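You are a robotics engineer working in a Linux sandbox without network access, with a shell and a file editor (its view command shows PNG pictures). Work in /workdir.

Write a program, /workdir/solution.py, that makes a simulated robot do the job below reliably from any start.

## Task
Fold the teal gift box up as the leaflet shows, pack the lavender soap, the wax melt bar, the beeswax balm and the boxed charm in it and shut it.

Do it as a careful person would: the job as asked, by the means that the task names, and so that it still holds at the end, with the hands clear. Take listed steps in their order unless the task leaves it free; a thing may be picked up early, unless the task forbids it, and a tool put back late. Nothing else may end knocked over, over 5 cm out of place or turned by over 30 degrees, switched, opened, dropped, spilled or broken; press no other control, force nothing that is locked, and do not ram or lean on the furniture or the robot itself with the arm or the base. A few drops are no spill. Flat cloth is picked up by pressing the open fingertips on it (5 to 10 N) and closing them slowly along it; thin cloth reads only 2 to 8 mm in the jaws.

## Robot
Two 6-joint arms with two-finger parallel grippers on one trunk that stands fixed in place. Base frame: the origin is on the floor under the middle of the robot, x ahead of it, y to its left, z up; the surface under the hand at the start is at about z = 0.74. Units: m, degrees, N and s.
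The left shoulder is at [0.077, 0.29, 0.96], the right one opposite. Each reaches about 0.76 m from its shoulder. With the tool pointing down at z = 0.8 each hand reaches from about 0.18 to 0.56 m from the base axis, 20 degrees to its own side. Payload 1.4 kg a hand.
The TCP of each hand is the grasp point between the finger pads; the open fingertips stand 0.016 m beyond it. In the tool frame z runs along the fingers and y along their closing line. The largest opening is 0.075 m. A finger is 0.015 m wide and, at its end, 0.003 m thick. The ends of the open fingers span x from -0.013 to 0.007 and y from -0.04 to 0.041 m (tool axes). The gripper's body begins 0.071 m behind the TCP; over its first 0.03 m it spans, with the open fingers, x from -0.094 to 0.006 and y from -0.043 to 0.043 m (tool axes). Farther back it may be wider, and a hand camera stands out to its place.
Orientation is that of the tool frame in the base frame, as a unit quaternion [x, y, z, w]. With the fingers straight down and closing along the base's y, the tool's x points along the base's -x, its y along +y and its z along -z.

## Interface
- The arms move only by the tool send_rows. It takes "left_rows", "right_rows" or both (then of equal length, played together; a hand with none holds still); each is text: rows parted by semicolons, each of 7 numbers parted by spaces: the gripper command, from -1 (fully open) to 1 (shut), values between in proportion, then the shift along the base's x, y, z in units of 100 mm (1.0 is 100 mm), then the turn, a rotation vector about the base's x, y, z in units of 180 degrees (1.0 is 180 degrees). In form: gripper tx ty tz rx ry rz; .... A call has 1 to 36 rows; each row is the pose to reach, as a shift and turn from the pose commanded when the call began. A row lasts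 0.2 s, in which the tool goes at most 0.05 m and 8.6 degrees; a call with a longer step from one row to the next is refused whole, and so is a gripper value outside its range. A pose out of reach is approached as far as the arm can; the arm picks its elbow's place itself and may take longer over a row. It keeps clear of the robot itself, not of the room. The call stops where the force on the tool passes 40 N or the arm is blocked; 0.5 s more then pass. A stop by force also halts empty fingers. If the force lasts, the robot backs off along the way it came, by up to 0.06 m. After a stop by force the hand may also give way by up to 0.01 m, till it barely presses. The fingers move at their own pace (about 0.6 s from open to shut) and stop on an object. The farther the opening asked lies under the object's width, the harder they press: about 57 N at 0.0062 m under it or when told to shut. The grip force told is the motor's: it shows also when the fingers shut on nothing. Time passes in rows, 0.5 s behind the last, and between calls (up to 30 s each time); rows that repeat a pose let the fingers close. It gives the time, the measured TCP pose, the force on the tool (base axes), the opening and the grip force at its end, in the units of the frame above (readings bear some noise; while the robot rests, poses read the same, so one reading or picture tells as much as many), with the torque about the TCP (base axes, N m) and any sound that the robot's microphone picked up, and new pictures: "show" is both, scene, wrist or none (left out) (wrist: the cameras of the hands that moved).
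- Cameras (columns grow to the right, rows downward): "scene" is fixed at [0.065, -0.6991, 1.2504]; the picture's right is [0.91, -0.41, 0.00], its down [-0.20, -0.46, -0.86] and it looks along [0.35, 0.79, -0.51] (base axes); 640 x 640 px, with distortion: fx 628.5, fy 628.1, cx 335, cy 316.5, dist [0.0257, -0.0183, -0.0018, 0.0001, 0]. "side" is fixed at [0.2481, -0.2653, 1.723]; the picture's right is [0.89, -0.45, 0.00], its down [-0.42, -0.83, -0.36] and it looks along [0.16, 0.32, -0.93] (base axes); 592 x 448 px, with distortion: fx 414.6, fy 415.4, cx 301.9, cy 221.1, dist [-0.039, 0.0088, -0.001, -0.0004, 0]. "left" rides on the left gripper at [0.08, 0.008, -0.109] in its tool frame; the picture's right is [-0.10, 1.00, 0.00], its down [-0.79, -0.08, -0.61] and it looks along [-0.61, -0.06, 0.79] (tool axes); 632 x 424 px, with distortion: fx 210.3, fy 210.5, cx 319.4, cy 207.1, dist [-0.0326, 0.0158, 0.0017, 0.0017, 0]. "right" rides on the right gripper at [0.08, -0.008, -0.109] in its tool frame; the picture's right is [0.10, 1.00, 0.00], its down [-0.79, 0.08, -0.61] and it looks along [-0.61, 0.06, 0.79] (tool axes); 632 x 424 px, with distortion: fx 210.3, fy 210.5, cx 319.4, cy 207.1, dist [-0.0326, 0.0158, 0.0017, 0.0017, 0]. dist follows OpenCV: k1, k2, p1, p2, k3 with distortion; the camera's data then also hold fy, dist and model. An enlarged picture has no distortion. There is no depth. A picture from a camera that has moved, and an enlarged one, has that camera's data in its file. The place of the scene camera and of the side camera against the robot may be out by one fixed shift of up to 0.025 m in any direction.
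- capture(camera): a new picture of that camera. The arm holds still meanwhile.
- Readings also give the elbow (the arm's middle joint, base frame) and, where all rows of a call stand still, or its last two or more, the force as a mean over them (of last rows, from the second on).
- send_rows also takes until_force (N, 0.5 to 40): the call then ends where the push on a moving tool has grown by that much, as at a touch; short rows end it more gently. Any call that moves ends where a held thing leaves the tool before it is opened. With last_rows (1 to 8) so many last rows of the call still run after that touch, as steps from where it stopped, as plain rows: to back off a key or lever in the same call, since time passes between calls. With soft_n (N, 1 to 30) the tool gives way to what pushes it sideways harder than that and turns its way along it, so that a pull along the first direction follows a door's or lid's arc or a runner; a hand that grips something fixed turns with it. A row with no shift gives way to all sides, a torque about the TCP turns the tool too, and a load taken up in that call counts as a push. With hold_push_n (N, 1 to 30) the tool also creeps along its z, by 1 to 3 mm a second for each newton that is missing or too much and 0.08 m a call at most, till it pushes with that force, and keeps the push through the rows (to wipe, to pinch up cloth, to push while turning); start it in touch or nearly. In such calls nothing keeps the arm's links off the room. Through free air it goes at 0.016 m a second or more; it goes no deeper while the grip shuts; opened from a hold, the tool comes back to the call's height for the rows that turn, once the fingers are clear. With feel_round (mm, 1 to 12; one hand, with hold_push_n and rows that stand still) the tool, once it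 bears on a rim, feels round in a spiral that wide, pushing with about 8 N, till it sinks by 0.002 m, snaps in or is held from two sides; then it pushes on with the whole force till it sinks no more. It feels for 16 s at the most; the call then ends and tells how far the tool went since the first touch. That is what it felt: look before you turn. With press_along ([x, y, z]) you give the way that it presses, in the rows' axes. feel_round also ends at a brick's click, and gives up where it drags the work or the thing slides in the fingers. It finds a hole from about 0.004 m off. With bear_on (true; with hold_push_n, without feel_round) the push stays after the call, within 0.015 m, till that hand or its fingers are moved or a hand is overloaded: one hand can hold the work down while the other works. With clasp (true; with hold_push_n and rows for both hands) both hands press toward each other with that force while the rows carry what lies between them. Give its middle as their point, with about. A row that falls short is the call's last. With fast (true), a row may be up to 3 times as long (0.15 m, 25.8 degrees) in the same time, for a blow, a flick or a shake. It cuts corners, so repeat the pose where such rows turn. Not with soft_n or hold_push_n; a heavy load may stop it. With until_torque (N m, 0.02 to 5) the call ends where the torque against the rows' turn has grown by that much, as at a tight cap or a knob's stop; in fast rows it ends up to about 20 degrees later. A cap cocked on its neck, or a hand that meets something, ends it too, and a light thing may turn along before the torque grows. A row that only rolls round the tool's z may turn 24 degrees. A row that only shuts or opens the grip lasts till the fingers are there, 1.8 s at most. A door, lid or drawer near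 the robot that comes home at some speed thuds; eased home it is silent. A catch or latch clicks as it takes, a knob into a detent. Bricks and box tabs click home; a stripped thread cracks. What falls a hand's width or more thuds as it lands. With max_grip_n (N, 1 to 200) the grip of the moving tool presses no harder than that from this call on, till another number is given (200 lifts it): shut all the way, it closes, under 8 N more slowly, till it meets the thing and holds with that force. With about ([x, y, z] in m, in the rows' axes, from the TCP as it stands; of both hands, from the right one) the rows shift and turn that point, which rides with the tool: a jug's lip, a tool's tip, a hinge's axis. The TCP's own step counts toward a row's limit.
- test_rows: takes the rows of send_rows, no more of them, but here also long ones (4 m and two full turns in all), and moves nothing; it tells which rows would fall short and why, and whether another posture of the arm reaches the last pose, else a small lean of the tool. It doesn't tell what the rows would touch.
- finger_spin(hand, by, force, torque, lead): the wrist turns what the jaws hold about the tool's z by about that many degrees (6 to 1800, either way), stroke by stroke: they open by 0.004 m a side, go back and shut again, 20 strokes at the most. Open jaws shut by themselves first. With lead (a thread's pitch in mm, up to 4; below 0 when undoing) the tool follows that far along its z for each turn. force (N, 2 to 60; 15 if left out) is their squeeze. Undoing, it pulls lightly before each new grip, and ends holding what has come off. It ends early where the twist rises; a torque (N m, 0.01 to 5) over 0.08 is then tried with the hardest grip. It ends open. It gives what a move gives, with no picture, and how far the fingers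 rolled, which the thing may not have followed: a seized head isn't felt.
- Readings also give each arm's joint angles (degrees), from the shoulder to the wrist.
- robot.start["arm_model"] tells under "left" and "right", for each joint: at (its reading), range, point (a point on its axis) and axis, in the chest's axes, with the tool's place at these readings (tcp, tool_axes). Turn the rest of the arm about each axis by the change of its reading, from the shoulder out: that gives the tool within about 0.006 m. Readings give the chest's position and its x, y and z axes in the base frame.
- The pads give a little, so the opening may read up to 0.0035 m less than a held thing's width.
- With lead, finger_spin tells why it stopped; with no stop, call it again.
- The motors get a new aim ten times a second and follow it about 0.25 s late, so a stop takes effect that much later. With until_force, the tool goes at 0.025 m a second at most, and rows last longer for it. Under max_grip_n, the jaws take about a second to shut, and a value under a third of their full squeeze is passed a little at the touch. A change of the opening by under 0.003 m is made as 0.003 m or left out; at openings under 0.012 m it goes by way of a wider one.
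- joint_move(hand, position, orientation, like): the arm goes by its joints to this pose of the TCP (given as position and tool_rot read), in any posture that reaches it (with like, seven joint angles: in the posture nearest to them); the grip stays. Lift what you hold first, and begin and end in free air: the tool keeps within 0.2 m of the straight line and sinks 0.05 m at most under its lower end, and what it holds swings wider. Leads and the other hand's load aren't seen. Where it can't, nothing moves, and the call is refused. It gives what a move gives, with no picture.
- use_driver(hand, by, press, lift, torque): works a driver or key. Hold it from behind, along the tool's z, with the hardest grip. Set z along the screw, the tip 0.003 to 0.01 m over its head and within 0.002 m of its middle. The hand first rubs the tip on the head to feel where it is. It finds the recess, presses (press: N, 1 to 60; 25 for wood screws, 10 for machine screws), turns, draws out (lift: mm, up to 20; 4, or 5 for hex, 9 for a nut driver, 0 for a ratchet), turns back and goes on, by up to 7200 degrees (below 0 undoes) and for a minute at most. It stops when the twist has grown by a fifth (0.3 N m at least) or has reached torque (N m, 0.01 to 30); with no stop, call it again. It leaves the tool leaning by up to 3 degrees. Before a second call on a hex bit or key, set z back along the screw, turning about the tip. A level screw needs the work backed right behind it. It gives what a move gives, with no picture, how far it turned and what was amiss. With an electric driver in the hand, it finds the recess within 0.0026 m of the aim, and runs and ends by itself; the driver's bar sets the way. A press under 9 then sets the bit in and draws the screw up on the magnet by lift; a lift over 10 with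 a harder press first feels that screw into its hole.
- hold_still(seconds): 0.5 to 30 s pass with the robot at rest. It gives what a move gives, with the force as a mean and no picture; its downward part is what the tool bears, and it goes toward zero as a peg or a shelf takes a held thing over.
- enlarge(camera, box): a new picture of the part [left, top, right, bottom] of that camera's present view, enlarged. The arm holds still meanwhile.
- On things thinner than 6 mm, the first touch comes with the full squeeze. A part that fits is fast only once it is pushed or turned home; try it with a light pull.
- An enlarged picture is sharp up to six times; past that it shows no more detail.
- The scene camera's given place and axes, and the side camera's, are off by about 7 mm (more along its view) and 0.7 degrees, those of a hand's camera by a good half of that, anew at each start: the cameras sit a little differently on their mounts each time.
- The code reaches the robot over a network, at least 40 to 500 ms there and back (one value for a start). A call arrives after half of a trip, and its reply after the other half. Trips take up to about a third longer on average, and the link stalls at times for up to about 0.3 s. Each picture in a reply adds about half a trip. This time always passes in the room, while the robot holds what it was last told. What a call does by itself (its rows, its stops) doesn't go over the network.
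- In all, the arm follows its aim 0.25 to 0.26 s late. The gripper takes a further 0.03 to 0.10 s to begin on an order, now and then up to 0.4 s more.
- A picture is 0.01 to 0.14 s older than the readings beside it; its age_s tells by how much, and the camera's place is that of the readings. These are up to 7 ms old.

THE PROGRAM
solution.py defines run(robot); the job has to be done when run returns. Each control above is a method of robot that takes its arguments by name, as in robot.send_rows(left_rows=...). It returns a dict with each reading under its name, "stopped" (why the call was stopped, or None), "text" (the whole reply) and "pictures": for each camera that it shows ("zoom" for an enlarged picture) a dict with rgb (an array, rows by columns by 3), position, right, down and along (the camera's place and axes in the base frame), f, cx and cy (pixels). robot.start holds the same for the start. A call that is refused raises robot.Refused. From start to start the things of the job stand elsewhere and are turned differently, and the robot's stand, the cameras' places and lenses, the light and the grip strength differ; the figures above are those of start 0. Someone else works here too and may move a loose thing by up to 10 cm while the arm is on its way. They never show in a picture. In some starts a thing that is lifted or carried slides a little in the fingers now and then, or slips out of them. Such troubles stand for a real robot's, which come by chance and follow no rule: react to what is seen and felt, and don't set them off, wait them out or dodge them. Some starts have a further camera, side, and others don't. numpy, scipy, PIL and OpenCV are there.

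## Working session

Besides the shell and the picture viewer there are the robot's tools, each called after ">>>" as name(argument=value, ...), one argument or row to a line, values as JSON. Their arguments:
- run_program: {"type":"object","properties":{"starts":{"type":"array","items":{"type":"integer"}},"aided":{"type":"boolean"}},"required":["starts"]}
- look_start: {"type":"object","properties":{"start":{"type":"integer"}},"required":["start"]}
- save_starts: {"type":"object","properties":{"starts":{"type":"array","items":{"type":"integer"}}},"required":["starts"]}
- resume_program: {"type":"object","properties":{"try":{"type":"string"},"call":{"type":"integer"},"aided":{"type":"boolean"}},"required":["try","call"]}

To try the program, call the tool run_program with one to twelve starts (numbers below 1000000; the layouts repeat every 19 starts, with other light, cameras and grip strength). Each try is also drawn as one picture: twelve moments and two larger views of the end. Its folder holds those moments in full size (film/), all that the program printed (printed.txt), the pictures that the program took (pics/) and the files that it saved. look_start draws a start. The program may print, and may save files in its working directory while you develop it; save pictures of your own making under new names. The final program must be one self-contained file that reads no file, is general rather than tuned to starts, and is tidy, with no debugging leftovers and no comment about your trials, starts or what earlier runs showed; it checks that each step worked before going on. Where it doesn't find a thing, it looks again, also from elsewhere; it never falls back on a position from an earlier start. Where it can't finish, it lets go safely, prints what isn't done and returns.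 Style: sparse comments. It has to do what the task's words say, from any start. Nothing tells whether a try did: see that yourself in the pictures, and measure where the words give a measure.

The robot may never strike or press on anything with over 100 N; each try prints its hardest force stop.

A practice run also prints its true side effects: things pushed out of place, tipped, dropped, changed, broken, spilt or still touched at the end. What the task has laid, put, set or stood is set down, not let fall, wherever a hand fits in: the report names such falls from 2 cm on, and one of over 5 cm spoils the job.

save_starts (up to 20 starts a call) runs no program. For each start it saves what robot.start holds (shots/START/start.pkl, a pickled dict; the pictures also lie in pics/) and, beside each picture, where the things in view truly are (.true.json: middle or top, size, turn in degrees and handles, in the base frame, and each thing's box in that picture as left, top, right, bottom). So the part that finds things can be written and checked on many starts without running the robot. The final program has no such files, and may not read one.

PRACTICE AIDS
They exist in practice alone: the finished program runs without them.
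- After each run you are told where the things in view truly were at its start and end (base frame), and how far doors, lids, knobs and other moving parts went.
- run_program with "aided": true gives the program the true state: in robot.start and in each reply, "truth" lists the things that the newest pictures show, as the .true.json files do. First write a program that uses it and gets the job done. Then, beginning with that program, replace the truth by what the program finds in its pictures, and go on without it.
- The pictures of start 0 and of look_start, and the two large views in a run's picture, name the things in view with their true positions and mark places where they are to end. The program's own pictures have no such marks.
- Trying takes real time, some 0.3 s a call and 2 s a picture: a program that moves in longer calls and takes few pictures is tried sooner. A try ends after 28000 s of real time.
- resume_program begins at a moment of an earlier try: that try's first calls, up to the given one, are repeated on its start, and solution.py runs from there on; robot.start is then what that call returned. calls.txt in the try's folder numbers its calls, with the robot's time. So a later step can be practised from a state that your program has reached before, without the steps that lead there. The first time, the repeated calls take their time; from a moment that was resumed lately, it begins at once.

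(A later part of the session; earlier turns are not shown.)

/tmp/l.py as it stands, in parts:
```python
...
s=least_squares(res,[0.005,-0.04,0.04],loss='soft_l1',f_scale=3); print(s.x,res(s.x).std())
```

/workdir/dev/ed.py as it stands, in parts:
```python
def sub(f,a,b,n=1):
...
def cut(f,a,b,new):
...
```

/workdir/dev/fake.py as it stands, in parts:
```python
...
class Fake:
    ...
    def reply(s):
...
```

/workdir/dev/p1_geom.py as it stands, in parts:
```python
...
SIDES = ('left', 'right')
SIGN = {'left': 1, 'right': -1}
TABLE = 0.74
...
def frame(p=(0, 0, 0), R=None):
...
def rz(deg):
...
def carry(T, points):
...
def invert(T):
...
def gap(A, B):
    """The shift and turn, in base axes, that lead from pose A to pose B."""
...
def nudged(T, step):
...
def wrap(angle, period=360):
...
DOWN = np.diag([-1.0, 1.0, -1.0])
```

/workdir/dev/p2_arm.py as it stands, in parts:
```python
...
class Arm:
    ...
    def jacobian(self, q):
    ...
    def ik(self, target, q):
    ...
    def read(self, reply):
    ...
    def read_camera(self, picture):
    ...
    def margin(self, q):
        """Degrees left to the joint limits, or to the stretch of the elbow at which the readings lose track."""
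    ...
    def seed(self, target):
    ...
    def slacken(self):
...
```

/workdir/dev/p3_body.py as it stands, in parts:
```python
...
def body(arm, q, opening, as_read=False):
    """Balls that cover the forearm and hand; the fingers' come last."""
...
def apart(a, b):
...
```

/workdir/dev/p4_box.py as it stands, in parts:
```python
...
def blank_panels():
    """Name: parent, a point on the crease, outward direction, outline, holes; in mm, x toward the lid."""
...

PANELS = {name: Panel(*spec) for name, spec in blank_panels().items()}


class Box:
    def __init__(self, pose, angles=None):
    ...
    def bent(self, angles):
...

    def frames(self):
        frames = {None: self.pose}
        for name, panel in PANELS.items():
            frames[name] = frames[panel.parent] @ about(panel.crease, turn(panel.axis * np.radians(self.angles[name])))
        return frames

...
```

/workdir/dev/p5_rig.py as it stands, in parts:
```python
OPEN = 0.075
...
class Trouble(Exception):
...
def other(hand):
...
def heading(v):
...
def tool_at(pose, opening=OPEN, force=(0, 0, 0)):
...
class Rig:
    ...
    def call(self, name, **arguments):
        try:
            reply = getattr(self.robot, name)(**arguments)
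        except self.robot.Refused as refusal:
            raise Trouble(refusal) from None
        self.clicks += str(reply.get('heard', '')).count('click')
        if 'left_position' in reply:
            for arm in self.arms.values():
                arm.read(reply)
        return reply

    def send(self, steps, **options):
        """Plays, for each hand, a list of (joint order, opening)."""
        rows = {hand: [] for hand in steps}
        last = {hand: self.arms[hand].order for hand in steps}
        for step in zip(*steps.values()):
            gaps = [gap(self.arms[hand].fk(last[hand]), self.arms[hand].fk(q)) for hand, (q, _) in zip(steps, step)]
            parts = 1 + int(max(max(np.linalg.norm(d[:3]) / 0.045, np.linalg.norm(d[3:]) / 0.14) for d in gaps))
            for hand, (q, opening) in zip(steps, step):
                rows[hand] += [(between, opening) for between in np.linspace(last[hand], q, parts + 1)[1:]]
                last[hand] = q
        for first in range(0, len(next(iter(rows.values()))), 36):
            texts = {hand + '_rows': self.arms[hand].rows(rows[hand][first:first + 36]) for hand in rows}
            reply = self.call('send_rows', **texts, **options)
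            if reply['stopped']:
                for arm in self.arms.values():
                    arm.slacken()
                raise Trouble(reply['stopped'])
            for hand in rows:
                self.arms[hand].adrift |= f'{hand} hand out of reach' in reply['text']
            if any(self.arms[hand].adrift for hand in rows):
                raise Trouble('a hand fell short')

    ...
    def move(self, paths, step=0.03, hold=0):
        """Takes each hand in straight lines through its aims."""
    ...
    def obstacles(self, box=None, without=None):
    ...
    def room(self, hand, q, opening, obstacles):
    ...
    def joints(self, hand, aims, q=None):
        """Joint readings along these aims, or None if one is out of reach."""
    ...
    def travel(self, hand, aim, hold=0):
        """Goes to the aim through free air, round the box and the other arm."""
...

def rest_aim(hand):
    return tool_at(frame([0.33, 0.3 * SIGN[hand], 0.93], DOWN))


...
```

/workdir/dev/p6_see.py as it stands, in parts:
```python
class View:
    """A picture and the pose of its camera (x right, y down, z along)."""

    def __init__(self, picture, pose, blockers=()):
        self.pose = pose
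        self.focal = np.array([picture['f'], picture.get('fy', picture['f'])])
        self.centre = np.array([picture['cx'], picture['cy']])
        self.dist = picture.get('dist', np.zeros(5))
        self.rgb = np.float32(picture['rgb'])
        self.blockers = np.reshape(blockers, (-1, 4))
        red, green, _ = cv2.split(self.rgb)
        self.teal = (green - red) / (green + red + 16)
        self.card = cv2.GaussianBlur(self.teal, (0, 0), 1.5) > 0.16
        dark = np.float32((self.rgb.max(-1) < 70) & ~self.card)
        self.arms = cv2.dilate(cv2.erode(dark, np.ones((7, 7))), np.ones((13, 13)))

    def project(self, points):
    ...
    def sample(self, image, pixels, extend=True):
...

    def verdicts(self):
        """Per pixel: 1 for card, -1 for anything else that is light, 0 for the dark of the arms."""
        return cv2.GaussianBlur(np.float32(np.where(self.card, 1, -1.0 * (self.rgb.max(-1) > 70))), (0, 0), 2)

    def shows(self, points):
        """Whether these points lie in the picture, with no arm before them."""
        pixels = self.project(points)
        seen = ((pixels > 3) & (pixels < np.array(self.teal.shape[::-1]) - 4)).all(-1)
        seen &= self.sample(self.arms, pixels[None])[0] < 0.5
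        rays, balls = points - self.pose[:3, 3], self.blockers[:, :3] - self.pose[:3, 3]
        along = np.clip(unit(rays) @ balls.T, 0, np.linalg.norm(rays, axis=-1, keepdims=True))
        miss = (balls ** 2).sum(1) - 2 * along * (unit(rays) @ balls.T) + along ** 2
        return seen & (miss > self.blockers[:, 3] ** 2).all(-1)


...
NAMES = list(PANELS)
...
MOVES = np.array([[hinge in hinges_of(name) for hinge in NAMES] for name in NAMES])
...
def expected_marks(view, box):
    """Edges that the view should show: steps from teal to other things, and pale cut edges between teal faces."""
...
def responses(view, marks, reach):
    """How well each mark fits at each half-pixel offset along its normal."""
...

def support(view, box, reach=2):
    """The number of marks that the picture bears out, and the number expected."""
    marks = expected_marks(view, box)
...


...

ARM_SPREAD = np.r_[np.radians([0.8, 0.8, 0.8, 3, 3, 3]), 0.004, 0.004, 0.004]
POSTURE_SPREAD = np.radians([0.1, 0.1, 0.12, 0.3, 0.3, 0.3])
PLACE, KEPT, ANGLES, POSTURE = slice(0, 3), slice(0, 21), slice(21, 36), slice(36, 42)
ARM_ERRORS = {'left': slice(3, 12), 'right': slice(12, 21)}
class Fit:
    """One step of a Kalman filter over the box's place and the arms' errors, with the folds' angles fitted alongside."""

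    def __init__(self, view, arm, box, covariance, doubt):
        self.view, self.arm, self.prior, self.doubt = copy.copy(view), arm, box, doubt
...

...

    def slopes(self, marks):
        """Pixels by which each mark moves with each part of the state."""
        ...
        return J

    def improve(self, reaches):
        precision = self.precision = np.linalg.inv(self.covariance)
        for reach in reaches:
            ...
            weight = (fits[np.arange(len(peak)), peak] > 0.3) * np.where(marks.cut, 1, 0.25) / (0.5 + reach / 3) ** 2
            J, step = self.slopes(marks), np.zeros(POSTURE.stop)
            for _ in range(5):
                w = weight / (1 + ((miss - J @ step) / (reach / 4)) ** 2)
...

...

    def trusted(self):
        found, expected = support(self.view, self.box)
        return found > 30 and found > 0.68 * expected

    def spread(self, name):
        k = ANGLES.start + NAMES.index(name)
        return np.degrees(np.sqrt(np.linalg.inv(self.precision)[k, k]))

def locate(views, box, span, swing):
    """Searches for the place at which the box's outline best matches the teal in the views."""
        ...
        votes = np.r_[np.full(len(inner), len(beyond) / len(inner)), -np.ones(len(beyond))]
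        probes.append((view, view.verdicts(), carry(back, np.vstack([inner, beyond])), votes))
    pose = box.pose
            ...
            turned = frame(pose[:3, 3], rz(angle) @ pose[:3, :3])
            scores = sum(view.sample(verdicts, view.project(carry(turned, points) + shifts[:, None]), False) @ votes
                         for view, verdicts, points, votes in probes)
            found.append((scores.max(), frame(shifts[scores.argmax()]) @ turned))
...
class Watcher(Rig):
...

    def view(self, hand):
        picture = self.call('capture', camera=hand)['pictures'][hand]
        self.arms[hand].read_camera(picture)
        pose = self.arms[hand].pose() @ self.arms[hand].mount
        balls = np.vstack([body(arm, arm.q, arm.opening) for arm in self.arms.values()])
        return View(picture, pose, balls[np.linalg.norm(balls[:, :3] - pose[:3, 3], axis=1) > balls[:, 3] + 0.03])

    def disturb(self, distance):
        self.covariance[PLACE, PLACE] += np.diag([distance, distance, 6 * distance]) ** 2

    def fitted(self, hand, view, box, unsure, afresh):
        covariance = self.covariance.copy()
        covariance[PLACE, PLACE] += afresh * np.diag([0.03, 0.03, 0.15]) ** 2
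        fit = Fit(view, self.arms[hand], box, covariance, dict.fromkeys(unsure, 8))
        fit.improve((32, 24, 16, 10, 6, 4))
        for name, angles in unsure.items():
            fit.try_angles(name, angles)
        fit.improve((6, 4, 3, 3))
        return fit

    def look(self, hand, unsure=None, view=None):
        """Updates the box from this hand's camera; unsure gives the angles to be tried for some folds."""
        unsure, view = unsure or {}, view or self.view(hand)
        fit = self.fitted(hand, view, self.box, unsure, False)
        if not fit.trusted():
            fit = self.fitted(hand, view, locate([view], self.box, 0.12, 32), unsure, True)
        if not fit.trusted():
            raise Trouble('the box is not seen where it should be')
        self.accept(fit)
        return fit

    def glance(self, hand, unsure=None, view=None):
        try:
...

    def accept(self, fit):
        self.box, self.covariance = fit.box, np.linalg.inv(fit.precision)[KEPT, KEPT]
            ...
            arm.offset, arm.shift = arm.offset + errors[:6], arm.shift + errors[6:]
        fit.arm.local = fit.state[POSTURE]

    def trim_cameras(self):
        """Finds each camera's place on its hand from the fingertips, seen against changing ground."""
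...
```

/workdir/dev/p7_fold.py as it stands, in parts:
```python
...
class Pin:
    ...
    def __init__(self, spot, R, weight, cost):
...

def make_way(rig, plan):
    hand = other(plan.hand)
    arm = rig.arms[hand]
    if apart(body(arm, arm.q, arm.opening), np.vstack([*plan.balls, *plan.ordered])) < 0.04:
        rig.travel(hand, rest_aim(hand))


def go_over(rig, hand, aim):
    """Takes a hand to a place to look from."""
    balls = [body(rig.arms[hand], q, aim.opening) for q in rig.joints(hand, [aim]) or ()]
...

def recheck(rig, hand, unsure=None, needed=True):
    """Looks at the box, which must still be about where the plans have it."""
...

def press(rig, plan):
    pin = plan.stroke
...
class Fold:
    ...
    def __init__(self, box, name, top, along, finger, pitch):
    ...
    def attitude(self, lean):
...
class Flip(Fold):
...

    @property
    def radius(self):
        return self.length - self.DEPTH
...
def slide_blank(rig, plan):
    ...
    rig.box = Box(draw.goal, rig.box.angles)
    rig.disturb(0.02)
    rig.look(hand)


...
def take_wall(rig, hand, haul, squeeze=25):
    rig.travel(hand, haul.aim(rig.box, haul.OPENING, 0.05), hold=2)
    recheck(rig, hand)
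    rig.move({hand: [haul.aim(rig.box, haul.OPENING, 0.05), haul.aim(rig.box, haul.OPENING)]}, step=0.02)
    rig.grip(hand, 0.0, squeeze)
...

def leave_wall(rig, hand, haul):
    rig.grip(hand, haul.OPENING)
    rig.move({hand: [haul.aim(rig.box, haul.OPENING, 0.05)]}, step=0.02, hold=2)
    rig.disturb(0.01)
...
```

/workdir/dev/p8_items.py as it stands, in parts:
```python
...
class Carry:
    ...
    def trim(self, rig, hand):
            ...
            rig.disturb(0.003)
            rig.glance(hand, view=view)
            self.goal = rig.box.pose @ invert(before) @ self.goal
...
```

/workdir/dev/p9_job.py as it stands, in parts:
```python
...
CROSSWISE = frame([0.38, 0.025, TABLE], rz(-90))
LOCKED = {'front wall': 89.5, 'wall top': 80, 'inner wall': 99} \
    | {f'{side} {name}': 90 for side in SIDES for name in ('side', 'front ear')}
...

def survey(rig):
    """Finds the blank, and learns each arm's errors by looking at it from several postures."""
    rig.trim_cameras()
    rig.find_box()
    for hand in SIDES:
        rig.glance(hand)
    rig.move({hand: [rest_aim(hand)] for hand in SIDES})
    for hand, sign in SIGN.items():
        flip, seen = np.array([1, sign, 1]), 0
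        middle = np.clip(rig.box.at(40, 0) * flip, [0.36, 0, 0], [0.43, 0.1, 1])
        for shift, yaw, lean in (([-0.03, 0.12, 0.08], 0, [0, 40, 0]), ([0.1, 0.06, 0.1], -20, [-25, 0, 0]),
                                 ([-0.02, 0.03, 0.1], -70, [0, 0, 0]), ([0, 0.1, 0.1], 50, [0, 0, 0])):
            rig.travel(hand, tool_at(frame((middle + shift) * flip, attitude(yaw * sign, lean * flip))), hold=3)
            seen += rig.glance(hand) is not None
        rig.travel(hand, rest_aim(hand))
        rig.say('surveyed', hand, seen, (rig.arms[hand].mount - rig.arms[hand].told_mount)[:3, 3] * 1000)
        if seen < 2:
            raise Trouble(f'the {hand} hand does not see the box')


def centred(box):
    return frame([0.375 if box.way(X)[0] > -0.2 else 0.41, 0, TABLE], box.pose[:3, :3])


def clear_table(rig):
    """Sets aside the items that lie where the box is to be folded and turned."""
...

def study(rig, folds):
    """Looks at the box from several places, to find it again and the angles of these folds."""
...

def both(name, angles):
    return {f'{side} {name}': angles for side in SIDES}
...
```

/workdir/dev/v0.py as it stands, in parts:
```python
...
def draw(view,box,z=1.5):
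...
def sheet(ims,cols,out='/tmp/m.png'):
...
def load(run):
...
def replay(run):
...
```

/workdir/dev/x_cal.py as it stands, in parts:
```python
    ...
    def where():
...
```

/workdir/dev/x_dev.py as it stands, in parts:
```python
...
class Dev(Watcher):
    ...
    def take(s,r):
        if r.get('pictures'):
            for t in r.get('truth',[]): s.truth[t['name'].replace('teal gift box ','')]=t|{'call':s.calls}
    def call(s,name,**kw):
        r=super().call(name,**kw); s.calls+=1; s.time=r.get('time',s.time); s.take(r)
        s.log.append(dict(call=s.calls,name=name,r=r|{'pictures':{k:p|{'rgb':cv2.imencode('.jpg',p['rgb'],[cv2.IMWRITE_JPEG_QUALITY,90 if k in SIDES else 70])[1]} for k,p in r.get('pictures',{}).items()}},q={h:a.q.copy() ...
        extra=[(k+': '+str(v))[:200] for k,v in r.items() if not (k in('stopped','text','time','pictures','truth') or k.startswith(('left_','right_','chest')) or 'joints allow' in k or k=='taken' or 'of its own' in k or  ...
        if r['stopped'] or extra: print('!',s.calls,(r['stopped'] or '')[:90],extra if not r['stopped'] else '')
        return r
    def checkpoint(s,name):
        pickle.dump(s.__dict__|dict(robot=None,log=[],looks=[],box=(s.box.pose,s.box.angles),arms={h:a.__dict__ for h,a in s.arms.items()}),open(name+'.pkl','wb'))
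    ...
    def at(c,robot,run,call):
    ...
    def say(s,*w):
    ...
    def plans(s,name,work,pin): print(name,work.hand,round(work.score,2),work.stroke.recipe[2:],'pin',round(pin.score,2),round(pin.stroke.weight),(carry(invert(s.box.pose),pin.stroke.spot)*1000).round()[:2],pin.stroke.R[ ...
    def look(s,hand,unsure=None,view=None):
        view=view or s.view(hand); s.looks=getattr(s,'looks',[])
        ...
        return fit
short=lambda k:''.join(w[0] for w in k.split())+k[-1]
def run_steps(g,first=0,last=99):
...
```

View /tmp/m.png

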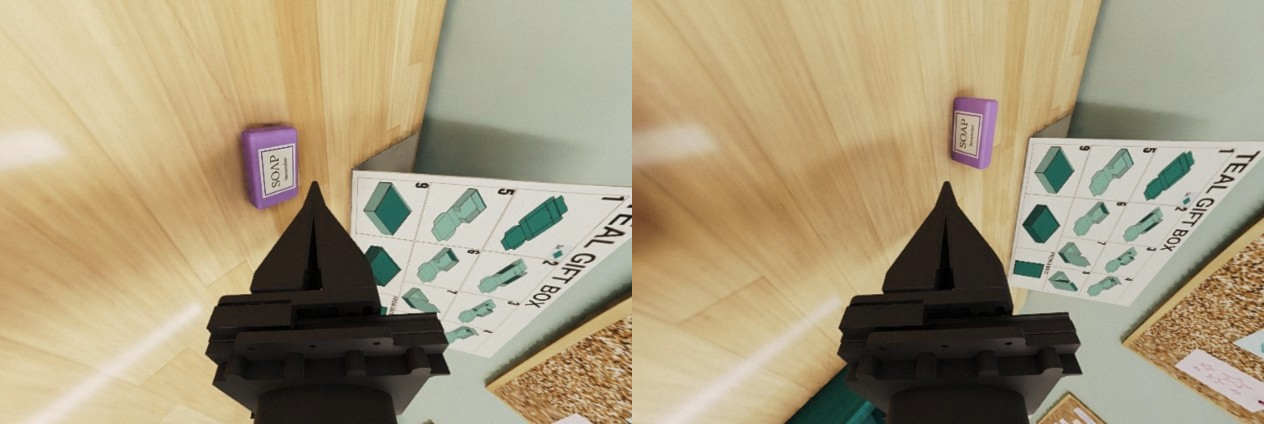

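```bash
cd /workdir/dev; for s in 0 2 3 6 18; do echo "== $s"; sed -n '/checkpoint raise_back/,/checkpoint pack/p' ../runs/066_start$s/out.txt | grep -E "sight|held|Mishap" | awk '{printf "%s %s %s; ", $1, ($2=="held"?"held":$4), ($2=="held"?$3:($4=="melt"?$6:$5))}' | cut -c1-900; echo; done; python3 - <<'E'
import json,glob,numpy as np
for k in range(19):
    T={}
    for f in glob.glob(f'/workdir/shots/{k}/pics/*.true.json'):
        for t in json.load(open(f))['things']: T[t['name']]=t
    print(k,[(n.split()[-1],T[n]['centre'][:2],round(float(np.hypot(T[n]['centre'][0]-0.077,abs(T[n]['centre'][1])-0.29)),2)) for n in ('lavender soap','wax melt bar','boxed charm','beeswax balm') if n in T and (np.hypot(T[n]['centre'][0]-0.077,abs(T[n]['centre'][1])-0.29)>0.55 or T[n]['centre'][0]<0.27)],end=' ')
E
```

```text
== 0
414 soap 0.93; 422 held 0.0; 429 soap 0.94; 431 melt 0.91; 439 held 0.85; 446 melt 0.91; 449 charm 0.88; 457 held 0.53; 464 charm 0.68; 466 balm 0.8; 474 held 0.34; 481 balm 0.78; 483 melt 0.77; 483 balm 0.51; 483 charm 0.5; 483 soap 0.79; 485 charm 0.55; 485 balm 0.58; 487 balm 0.61; 495 charm 0.73; 

== 2
503 soap 0.91; 511 held 0.78; 518 soap 0.94; 520 melt 0.87; 528 held 0.78; 535 melt 0.87; 538 charm 0.87; 546 held 0.5; 553 charm 0.68; 555 balm 0.71; 563 held 0.21; 570 balm 0.44; 572 balm 0.57; 574 balm 0.75; 576 soap 0.8; 576 melt 0.73; 576 balm 0.67; 588 charm 0.8; Mishap: lies in; 607 soap 0.8; 607 melt 0.74; 607 balm 0.66; 609 charm 0.57; 619 charm 0.78; 

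== 3
710 soap 0.92; 718 held 0.0; 725 soap 0.93; 727 melt 0.89; 735 held 0.83; 742 melt 0.9; 745 charm 0.87; 753 held 0.49; 760 charm 0.59; 764 charm 0.48; 774 charm 0.61; 776 balm 0.77; 784 held 0.29; 791 balm 0.73; 793 balm 0.47; 793 melt 0.73; 793 soap 0.78; 795 balm 0.74; 795 charm 0.47; 805 charm 0.6; 

== 6
414 soap 0.93; 422 held 0.0; 429 soap 0.96; 431 melt 0.85; 439 held 0.79; 446 melt 0.82; 449 charm 0.88; 457 held 0.48; 464 charm 0.66; 466 balm 0.75; 474 held 0.22; 481 balm 0.44; 483 balm 0.31; 485 balm 0.62; 487 charm 0.46; 487 balm 0.6; 487 melt 0.7; 487 soap 0.8; 489 charm 0.5; 499 charm 0.67; 

== 18
724 soap 0.91; 732 held 0.81; 739 soap 0.95; 741 melt 0.86; 749 held 0.79; 756 melt 0.86; 759 charm 0.89; 767 held 0.51; 774 charm 0.66; 776 balm 0.79; 784 held 0.26; 791 balm 0.45; 793 balm 0.57; 795 balm 0.62; 797 soap 0.82; 797 melt 0.79; 797 balm 0.61; 809 charm 0.79; 

0 [('soap', [0.261, 0.251], 0.19)] 1 [('balm', [0.261, -0.265], 0.19)] 2 [('bar', [0.603, 0.116], 0.55), ('charm', [0.622, -0.157], 0.56)] 3 [('balm', [0.708, 0.029], 0.68)] 4 [] 5 [('balm', [0.262, -0.348], 0.19)] 6 [] 7 [('soap', [0.707, 0.303], 0.63)] 8 [] 9 [] 10 [] 11 [('balm', [0.235, -0.243], 0.16)] 12 [('bar', [0.65, 0.221], 0.58)] 13 [('bar', [0.209, 0.185], 0.17), ('balm', [0.231, -0.285], 0.15)] 14 [] 15 [] 16 [] 17 [] 18 [('balm', [0.238, -0.351], 0.17)] 
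```

```bash
cd /workdir/dev; cat > q2.py <<'E'
exec(open('/workdir/dev/v0.py').read())
g=Dev.at(None,'066_start5',64)
print({h:np.degrees(a.offset) for h,a in g.arms.items()},{h:a.shift*1000 for h,a in g.arms.items()})
for hand, sign in SIGN.items():
    for x, y, z, yaw in ((0.36, 0.3, 0.93, -75), (0.37, 0.17, 0.89, -60), (0.41, 0.08, 0.9, 0),(0.33,0.3,0.93,0),(0.3,0.5,0.95,40)):
        aim = tool_at(frame([x, y * sign, z], attitude(yaw * sign))); a=g.arms[hand]
        q=a.ik(aim.pose,a.seed(aim.pose)); j=g.joints(hand,[aim]); print(hand,np.degrees(q),a.margin(q),j and a.margin(j[0]))
print(np.degrees(a.limits).T)
E
python3 q2.py; sed -n '55,70p' ../runs/066_start5/calls.txt | tr '\n' ';'; head -20 ../runs/066_start5/out.txt | cut -c1-140
```

```text
{'left': array([-0.25,  0.34, -1.75, -3.34, -1.4 ,  0.94]), 'right': array([-0.95,  1.15, -0.55,  1.13, -1.83, -4.21])} {'left': array([-20.64,  14.28,  -0.89]), 'right': array([4.03, 5.86, 4.34])}
left [  7.78  10.24 104.83  64.92  90.   -67.22] 21.078158916025952 16.422426741652465
left [ 26.86  24.57  95.26  60.17  90.   -33.14] 25.411156791112983 19.661725887428382
left [29.18 42.81 64.   73.19 90.   29.18] 10.502999084987703 None
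left [  0.01  10.19 104.9   64.91  90.     0.  ] 21.090249672884376 16.534342796048726
left [-39.82  18.78  89.46  71.76  90.     0.17] 14.236901626482982 10.108654658314471
right [  7.76  10.24 104.83  64.93  90.   -67.25] 21.07055131035376 23.362250802981666
right [ 26.85  24.56  95.27  60.18  90.   -33.16] 25.824557553642848 28.4478306536042
right [29.17 42.79 64.01 73.19 90.   29.17] 12.805536933166083 16.092986904499657
right [ -0.01  10.18 104.9   64.91  90.    -0.02] 21.08516211592199 23.347144857312387
right [-39.84  18.76  89.47  71.77  90.     0.16] 14.227861972729684 16.268957373353718
[[-148.  -88.    2.  -88.    2. -118.]
 [ 173.  118.  175.   88.  178.  118.]]
55 75.5 s capture;56 77.1 s joint_move;57 77.9 s send_rows;58 78.7 s send_rows;59 79.5 s send_rows;60 80.2 s send_rows;61 83.5 s send_rows;62 83.5 s capture;63 85.7 s send_rows;64 85.8 s capture;Mishap: the fingertips are not where they should be
10 mishap [0.455, 0.135, 0.741] 160.0 0 
26  look l 277/282 [ 0  1 -2] 
27  look r 269/273 [7 7 0] 
30  look l 260/272 [ 7 10  0] 
32  look l 148/167 [6 9 0] 
34  look l 204/217 [6 8 0] 
36  look l 143/147 [5 8 0] 
37 surveyed left 4 [-0.59  3.65  2.36]
39  look r 222/224 [3 8 0] 
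41  look r 135/137 [2 8 0] 
43  look r 133/134 [2 9 0] 
45  look r 125/126 [2 8 0] 
46 surveyed right 4 [ 3.09 -2.28 -0.19]
checkpoint survey call 46 t 57.7
48   sight wax melt bar 0.78 [-1. 10. -1.]
48   sight lavender soap 0.93 [-4.  8.  0.]
48   sight boxed charm 0.8 [-5.  3.  0.]
48   sight beeswax balm 0.5 [397. 544.  55.]
50   sight beeswax balm 0.79 [-2.  4. 55.]
```

```bash
cd /workdir/dev; rm -rf bak2; mkdir bak2; cp p*.py x_dev.py bak2/; cat > /tmp/e.py <<'E'
import sys; sys.path.insert(0,'/workdir/dev')
from ed import *
# stops on any call
sub('p5_rig.py',"""                arm.read(reply)
        return reply
""","""                arm.read(reply)
        self.note_call(name, reply)
        if reply['stopped']:
            for arm in self.arms.values():
                arm.slacken()
            raise Trouble(reply['stopped'])
        return reply
""")
sub('p5_rig.py',"""            if reply['stopped']:
                for arm in self.arms.values():
                    arm.slacken()
                raise Trouble(reply['stopped'])
            for hand in rows:""","""            for hand in rows:""")
sub('x_dev.py',"""    def call(s,name,**kw):
        r=super().call(name,**kw); s.calls+=1;""","""    def note_call(s,name,r):
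        s.calls+=1;""")
sub('x_dev.py',"""extra if not r['stopped'] else '')
        return r
""","""extra if not r['stopped'] else '')
""")
sub('p5_rig.py',"""def rest_aim(hand):
    return tool_at(frame([0.33, 0.3 * SIGN[hand], 0.93], DOWN))
""","""def rest_aim(hand, x=0.33, y=0.3, z=0.93, yaw=0):
    return tool_at(frame([x, y * SIGN[hand], z], attitude(yaw * SIGN[hand])))
""")
cut('p7_fold.py','def make_way','def go_over',"""def make_way(rig, plan):
    hand = other(plan.hand)
    arm = rig.arms[hand]
    for aside in (rest_aim(hand), rest_aim(hand, 0.28, 0.52, 0.94, 45)):
        if apart(body(arm, arm.q, arm.opening), np.vstack([*plan.balls, *plan.ordered])) < 0.04:
            rig.travel(hand, aside)


""")
# views and merit
sub('p6_see.py',"""    def __init__(self, picture, pose, blockers=()):
        self.pose = pose
""","""    def __init__(self, picture, pose, blockers=(), arm=None):
        self.pose, self.arm, self.q = pose, arm, arm and arm.q
""")
sub('p6_see.py',"""        self.card = cv2.GaussianBlur(self.teal, (0, 0), 1.5) > 0.16
        dark = np.float32((self.rgb.max(-1) < 70) & ~self.card)
        self.arms = cv2.dilate(cv2.erode(dark, np.ones((7, 7))), np.ones((13, 13)))
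""","""        card, light = cv2.GaussianBlur(self.teal, (0, 0), 1) > 0.16, self.rgb.max(-1) > 70
        self.dark = cv2.dilate(cv2.erode(np.float32(~card & ~light), np.ones((7, 7))), np.ones((13, 13)))
        # 1 for card, -1 for anything else that is light, 0 for the dark of the arms.
        self.verdicts = cv2.GaussianBlur(np.float32(np.where(card, 1, -1.0 * light)), (0, 0), 2)
""")
cut('p6_see.py',"    def verdicts(self)","    def shows","")
sub('p6_see.py',"self.sample(self.arms, pixels","self.sample(self.dark, pixels")
sub('p6_see.py',"probes.append((view, view.verdicts(), carry(","probes.append((view, carry(")
sub('p6_see.py',"view.sample(verdicts, view.project","view.sample(view.verdicts, view.project")
sub('p6_see.py',"for view, verdicts, points, votes in probes","for view, points, votes in probes")
cut('p6_see.py',"def support(view","ARM_SPREAD",'''def support(view, marks):
    """For each mark, from 0 to 1, how far the picture bears it out."""
    return np.clip(responses(view, marks, 2)[1].max(1) / 0.5, 0, 1) if len(marks.owner) else np.zeros(0)


def outline_merit(view, box):
    """The teal within the box's silhouette, less all else within it."""
    frames, mask = box.frames(), np.zeros(view.teal.shape, np.uint8)
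    for name, panel in PANELS.items():
        rim = carry(frames[name], panel.rim)
        rim = rim[(rim - view.pose[:3, 3]) @ view.pose[:3, 2] > 0.01]
        if len(rim) > 2:
            cv2.fillPoly(mask, [np.int32(8 * np.clip(view.project(rim), -3000, 3000))], 1, shift=3)
    return view.verdicts[mask > 0].sum() / 30


def merit(view, box):
    marks = expected_marks(view, box)
    return outline_merit(view, box) + (support(view, marks) - 0.45)[marks.stripe > 0].sum()


def likeliest(views, box, folds, measure=merit):
    """The box with the combination of these folds' angles that best explains the views."""
    def score(angles):
        change = sum(abs(angle - box.angles[name]) for name, angle in angles.items())
        return sum(measure(view, box.bent(angles)) for view in views) - 0.05 * change

    return box.bent(max((dict(zip(folds, angles)) for angles in itertools.product(*folds.values())), key=score))


''')
cut('p6_see.py',"    def __init__(self, view, arm, box, covariance, doubt):","    def slopes",'''    def __init__(self, view, box, covariance, unsure):
        self.view, self.arm, self.prior = copy.copy(view), view.arm, box
        firm = LOCKED if box.locked() else ()
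        self.loose = {name: 8 if name in unsure else 4 for name in NAMES
                      if name in unsure or box.angles[name] and name not in firm}
        spread = np.radians([self.loose.get(name, 0.7) for name in NAMES])
        self.covariance = np.diag(np.r_[np.zeros(KEPT.stop), spread, POSTURE_SPREAD] ** 2)
        self.covariance[KEPT, KEPT] = covariance
        self.state = np.zeros(POSTURE.stop)
        self.update()
        self.improve((32, 24, 16, 10, 6, 4), unsure)
        for name, angles in unsure.items():
            angle = likeliest([self.view], self.box, {name: angles}).angles[name]
            self.prior = self.prior.bent({name: angle})
            self.state[ANGLES.start + NAMES.index(name)] = 0
            self.update()
        self.improve((6, 4, 3, 3))

    def update(self):
        arm, state = self.arm, self.state
        errors = state[ARM_ERRORS[arm.side]]
        tool, self.jacobian = arm.jacobian(self.view.q + arm.offset + errors[:6] + state[POSTURE])
        self.tool = frame(arm.shift + errors[6:]) @ tool
        self.view.pose = self.tool @ arm.mount
        changes = dict(zip(NAMES, np.degrees(state[ANGLES])))
        self.box = Box(nudged(self.prior.pose, np.r_[state[:2], 0, 0, 0, state[2]]),
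                       {name: angle + changes[name] * (name in self.loose) for name, angle in self.prior.angles.items()})

''')
sub('p6_see.py',"""    def improve(self, reaches):
""","""    def improve(self, reaches, ignored=()):
        heeded = ~MOVES[:, [name in ignored for name in NAMES]].any(1)
""")
sub('p6_see.py',"""            J, step = self.slopes(marks), np.zeros(POSTURE.stop)
""","""            weight *= heeded[marks.owner]
            J, step = self.slopes(marks), np.zeros(POSTURE.stop)
""")
cut('p6_see.py',"    @property\n    def merit","def locate",'''    def trusted(self):
        found = support(self.view, expected_marks(self.view, self.box))
        return found.sum() > 30 and found.mean() > 0.68


''')
cut('p6_see.py',"    def view(self, hand):","    def accept",'''    def view(self, hand):
        picture, arm = self.call('capture', camera=hand)['pictures'][hand], self.arms[hand]
        arm.read_camera(picture)
        pose = arm.pose() @ arm.mount
        balls = np.vstack([body(each, each.q, each.opening) for each in self.arms.values()])
        return View(picture, pose, balls[np.linalg.norm(balls[:, :3] - pose[:3, 3], axis=1) > balls[:, 3] + 0.03], arm)

    def disturb(self, distance):
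        self.covariance[PLACE, PLACE] += np.diag([distance, distance, 6 * distance]) ** 2

    def fit_afresh(self, view, box, unsure):
        covariance = self.covariance.copy()
        covariance[PLACE, PLACE] += np.diag([0.03, 0.03, 0.15]) ** 2
        return Fit(view, box, covariance, unsure)

    def look(self, view, unsure=None):
        """Updates the box from this view, if it shows it; unsure gives the angles to be tried for some folds."""
        fit = Fit(view, self.box, self.covariance, unsure or {})
        if not fit.trusted():
            fit = self.fit_afresh(view, locate([view], self.box, 0.12, 32), unsure or {})
        return self.accept(fit) if fit.trusted() else None

    def find_box(self):
        views, angles = [self.view(hand) for hand in SIDES], self.box and self.box.angles
        guesses = [locate(views, Box(frame([0.42, 0, TABLE], rz(yaw)), angles), 0.2, 48) for yaw in range(0, 360, 90)]
        pairs = [[self.fit_afresh(view, guess, {}) for view in views] for guess in guesses]
        fits = [fit for fit in max(pairs, key=lambda pair: sum(merit(fit.view, fit.box) for fit in pair)) if fit.trusted()]
        if not fits:
            raise Trouble('the box is not seen')
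        self.accept(max(fits, key=lambda fit: merit(fit.view, fit.box)))

''')
sub('p6_see.py',"""        fit.arm.local = fit.state[POSTURE]
""","""        fit.arm.local = fit.state[POSTURE]
        return fit
""")
# LOCKED moves to the box
cut('p9_job.py',"LOCKED = ","SHUT = ","")
sub('p4_box.py',"""blank_panels().items()}
""","""blank_panels().items()}
LOCKED = {'front wall': 89.5, 'wall top': 80, 'inner wall': 99} \\
    | {f'{side} {name}': 90 for side in SIDES for name in ('side', 'front ear')}
""")
sub('p4_box.py',"""    def frames(self):""","""    def locked(self):
        return self.angles['front wall'] > 75 and self.angles['wall top'] + self.angles['inner wall'] > 150

    def frames(self):""")
cut('p7_fold.py',"def recheck","def press",'''def recheck(rig, hand, unsure=None, needed=True, slack=0.005):
    """Looks at the box, which must still be about where the plans have it, and tells how it has moved."""
    before = rig.box.pose
    rig.disturb(slack)
    if not rig.look(rig.view(hand), unsure) and needed:
        raise Trouble('the box is not seen where it should be')
    moved = gap(before, rig.box.pose)
    if np.linalg.norm(moved[:3]) + 0.1 * abs(moved[5]) > 7 * slack:
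        raise Trouble('the box has moved')
    return rig.box.pose @ invert(before)


''')
sub('p7_fold.py',"""    rig.disturb(0.02)
    rig.look(hand)
""","""    recheck(rig, hand, slack=0.025)
""")
sub('p7_fold.py',"""    leave_wall(rig, hand, haul)
    rig.look(hand)
""","""    leave_wall(rig, hand, haul)
    recheck(rig, hand, slack=0.01)
""")
sub('p7_fold.py',"""haul.OPENING, 0.05), hold=2)
    recheck(rig, hand)
""","""haul.OPENING, 0.05), hold=2)
    recheck(rig, hand, needed=False)
""")
sub('p8_items.py',"rig.glance(hand, view=view)","rig.look(view)")
cut('p9_job.py',"def survey","def centred",'''def survey(rig):
    """Finds the blank, and learns each arm's errors by looking at it from several postures."""
    for hand in SIDES:
        rig.travel(hand, rest_aim(hand, 0.31, 0.14, 0.95))
    rig.trim_cameras()
    rig.find_box()
    for hand in SIDES:
        rig.look(rig.view(hand))
    rig.move({hand: [rest_aim(hand)] for hand in SIDES})
    for hand, sign in SIGN.items():
        flip, seen = np.array([1, sign, 1]), 0
        middle = np.clip(rig.box.at(40, 0) * flip, [0.36, 0, 0], [0.43, 0.1, 1])
        for shift, yaw, lean in (([-0.03, 0.12, 0.08], 0, [0, 40, 0]), ([0.1, 0.06, 0.1], -20, [-25, 0, 0]),
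                                 ([-0.02, 0.03, 0.1], -70, [0, 0, 0]), ([0, 0.1, 0.1], 50, [0, 0, 0])):
            aim = tool_at(frame((middle + shift) * flip, attitude(yaw * sign, lean * flip)))
            if rig.joints(hand, [aim]):
                rig.travel(hand, aim, hold=3)
                seen += rig.look(rig.view(hand)) is not None
        rig.travel(hand, rest_aim(hand))
        rig.say('surveyed', hand, seen, (rig.arms[hand].mount - rig.arms[hand].told_mount)[:3, 3] * 1000, rig.arms[hand].shift * 1000)
        if seen < 2:
            raise Trouble(f'the {hand} hand does not see the box')


''')
cut('p9_job.py',"def study","def both",'''def roughed_out(views, box, folds):
    """The place of the box and the angles of these folds, as far as its silhouettes tell them."""
    for _ in range(2):
        for name in folds:
            linked = {fold: folds[fold][::3] for fold in (PANELS[name].parent, name) if fold in folds}
            box = likeliest(views, box, linked, outline_merit)
        box = locate(views, box, 0.16, 40)
    return box


def study(rig, folds):
    """Looks at the box from afar and then from nearer, to find it again and the angles of these folds."""
    views = []
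    for hand in SIDES:
        rig.travel(hand, rest_aim(hand, 0.34, 0.32, 0.93, -75), hold=2)
        views.append(rig.view(hand))
    rig.box = roughed_out(views, rig.box, folds)
    rig.disturb(0.02)
    fits = [rig.look(view, folds) for view in views]
    for hand in SIDES:
        for post in ((0.37, 0.17, 0.89, -60), (0.39, 0.08, 0.89, 0)):
            aim = rest_aim(hand, *post)
            if any(rig.room(hand, q, OPEN, rig.obstacles()) > 0.04 for q in rig.joints(hand, [aim]) or ()):
                go_over(rig, hand, aim)
                fits.append(rig.look(rig.view(hand), folds))
        rig.travel(hand, rest_aim(hand))
    if not any(fits):
        rig.find_box()
        raise Trouble('the box was lost from sight')
    for name, angles in [*folds.items()] * 2:
        rig.box = likeliest([fit.view for fit in fits if fit], rig.box, {name: angles})
    rig.say('studied', {short(k): (round(rig.box.angles[k]), rig.truth.get(k, {}).get('now')) for k in folds})


''')
cut('x_dev.py',"    def look(s,","short=lambda",'''    def look(s,view,unsure=None):
        hand=view.arm.side; s.looks=getattr(s,'looks',[])
        s.looks.append(dict(call=s.calls,hand=hand,unsure=unsure,box=(s.box.pose,s.box.angles),cov=s.covariance.copy(),arms={h:copy.deepcopy(a.__dict__) for h,a in s.arms.items()},truth=copy.deepcopy(s.truth),more=dict(things=dict(s.things),cams=s.cams)))
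        fit=super().look(view,unsure); t=s.truth.get('teal gift box'); e=''
        if not fit: print(s.calls,' look',hand[0],'FAILED'); return fit
        if t and t['call']==s.calls: e=np.r_[(s.box.pose[:2,3]-t['centre'][:2])*1000,wrap(heading(s.box.pose[:3,0])-90-t['yaw'])].round().astype(int)
        tr=lambda k:'/%.0f'%s.truth[k]['now'] if k in s.truth and s.truth[k]['call']==s.calls else ''
        bad=[k for k in NAMES[1:] if k in (unsure or {}) or tr(k) and abs(s.truth[k]['now']-s.box.angles[k])>6]
        f=support(fit.view,expected_marks(fit.view,s.box))
        print(s.calls,' look',hand[0],'%d/%d'%(f.sum(),len(f)),e,' '.join('%s=%.0f%s'%(short(k),s.box.angles[k],tr(k)) for k in bad))
        return fit
''')
E
python3 /tmp/e.py && sh bx.sh e16 && cat > r3.py <<'E'
# replays the looks that had unsure folds, and compares with the truth
exec(open('/workdir/dev/v0.py').read())
import sys
for run in sys.argv[1:]:
    n=0; errs=[]
    for k,g,r in replay(run):
        if not k['unsure'] or len(k['unsure'])>1 or not r.get('pictures'): continue
        T={t['name'].replace('teal gift box ',''):t for t in r.get('truth',[])}
        t0=time.time(); f=g.look(g.view(k['hand']),k['unsure']); name=next(iter(k['unsure']))
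        tr=T.get(name,{}).get('now'); n+=1
        if not f or tr is None or abs(f.box.angles[name]-tr)>3.5: print(run,k['call'],name,'prior',round(k['box'][1][name]),f and round(f.box.angles[name]),tr)
    print(run,n,round(time.time()-t0,2))
E
python3 r3.py 066_start0 066_start2 066_start3 066_start6 066_start7 066_start18
```

```text
066_start0 229 right back ear prior 83 84 91.5
066_start0 406 back wall prior 16 15 None
066_start0 18 0.41
066_start2 231 left back ear prior 83 84 90.2
066_start2 261 right back ear prior 83 84 91.2
066_start2 439 lid flap prior 12 17 10.9
066_start2 470 back wall prior 16 None None
066_start2 501 back wall prior 43 33 None
066_start2 19 0.44
066_start3 311 right back ear prior 83 99 93.9
066_start3 702 back wall prior 16 None 13.4
066_start3 22 0.49
066_start6 375 lid flap prior 12 15 11.1
066_start6 18 0.46
066_start7 220 left back ear prior 83 96 90.9
066_start7 250 right back ear prior 83 87 82.6
066_start7 451 back wall prior 16 None 12.9
066_start7 18 0.46
066_start18 384 right back ear prior 83 90 99.5
066_start18 595 front wall prior 22 19 6.3
066_start18 637 lid flap prior 12 17 11.7
066_start18 691 back wall prior 16 None 10.5
066_start18 722 back wall prior 43 32 None
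066_start18 22 0.56
```

```bash
cd /workdir/dev; cat > v6.py <<'E'
exec(open('/workdir/dev/v0.py').read())
import sys
ims=[]
for a in sys.argv[1:]:
  run,c=a.split(':')
  for k,g,r in replay(run):
    if k['call']==int(c):
        v=g.view(k['hand']); f=Fit(v,g.box,g.covariance,k['unsure'] or {}); s=support(f.view,expected_marks(f.view,f.box))
        T={t['name'].replace('teal gift box ',''):t for t in r.get('truth',[])}
        print(a,s.sum(),len(s),(f.state[:3]*1000),{short(n):(round(x),T.get(n,{}).get('now')) for n,x in f.box.angles.items() if x})
        ims.append(draw(f.view,f.box,1))
sheet(ims,2)
E
python3 v6.py 066_start7:451 066_start0:406 066_start18:595 066_start18:384
```

```text
066_start7:451 45.37879 75 [ 2.15  1.74 13.7 ] {'fwl': (88, 89.5), 'wtp': (78, 79.4), 'iwl': (99, 99.6), 'bwl': (9, 12.9), 'ld': (4, None), 'lfp': (76, None), 'lse': (92, 90.2), 'lfer': (77, 89.6), 'lber': (90, None), 'llwg': (108, 100.2), 'rse': (90, 89.2), 'rfer': (79, 89.6), 'rber': (81, 82.6), 'rlwg': (97, None)}
066_start0:406 138.40579 154 [-0.14  1.42  0.12] {'fwl': (86, 89.4), 'wtp': (78, 80.3), 'iwl': (99, 98.7), 'bwl': (15, None), 'ld': (3, None), 'lfp': (60, None), 'lse': (90, 90.1), 'lfer': (90, 89.6), 'lber': (91, 93.6), 'llwg': (102, 101.1), 'rse': (89, 90.1), 'rfer': (90, 89.6), 'rber': (90, 91.2), 'rlwg': (104, None)}
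066_start18:595 306.18985 328 [ 9.04 -8.13 -5.62] {'fwl': (19, 6.3), 'lse': (86, None), 'lfer': (78, 79.0), 'lber': (89, 87.0), 'llwg': (104, None), 'rse': (83, 83.5), 'rfer': (60, 60.1), 'rber': (98, 99.2), 'rlwg': (99, 98.7)}
066_start18:384 154.82166 157 [ 1.66 -2.21 -3.09] {'lse': (88, 88.3), 'lfer': (78, None), 'lber': (85, 87.1), 'rse': (82, 82.7), 'rfer': (-41, -42.4), 'rber': (90, 99.5)}
```

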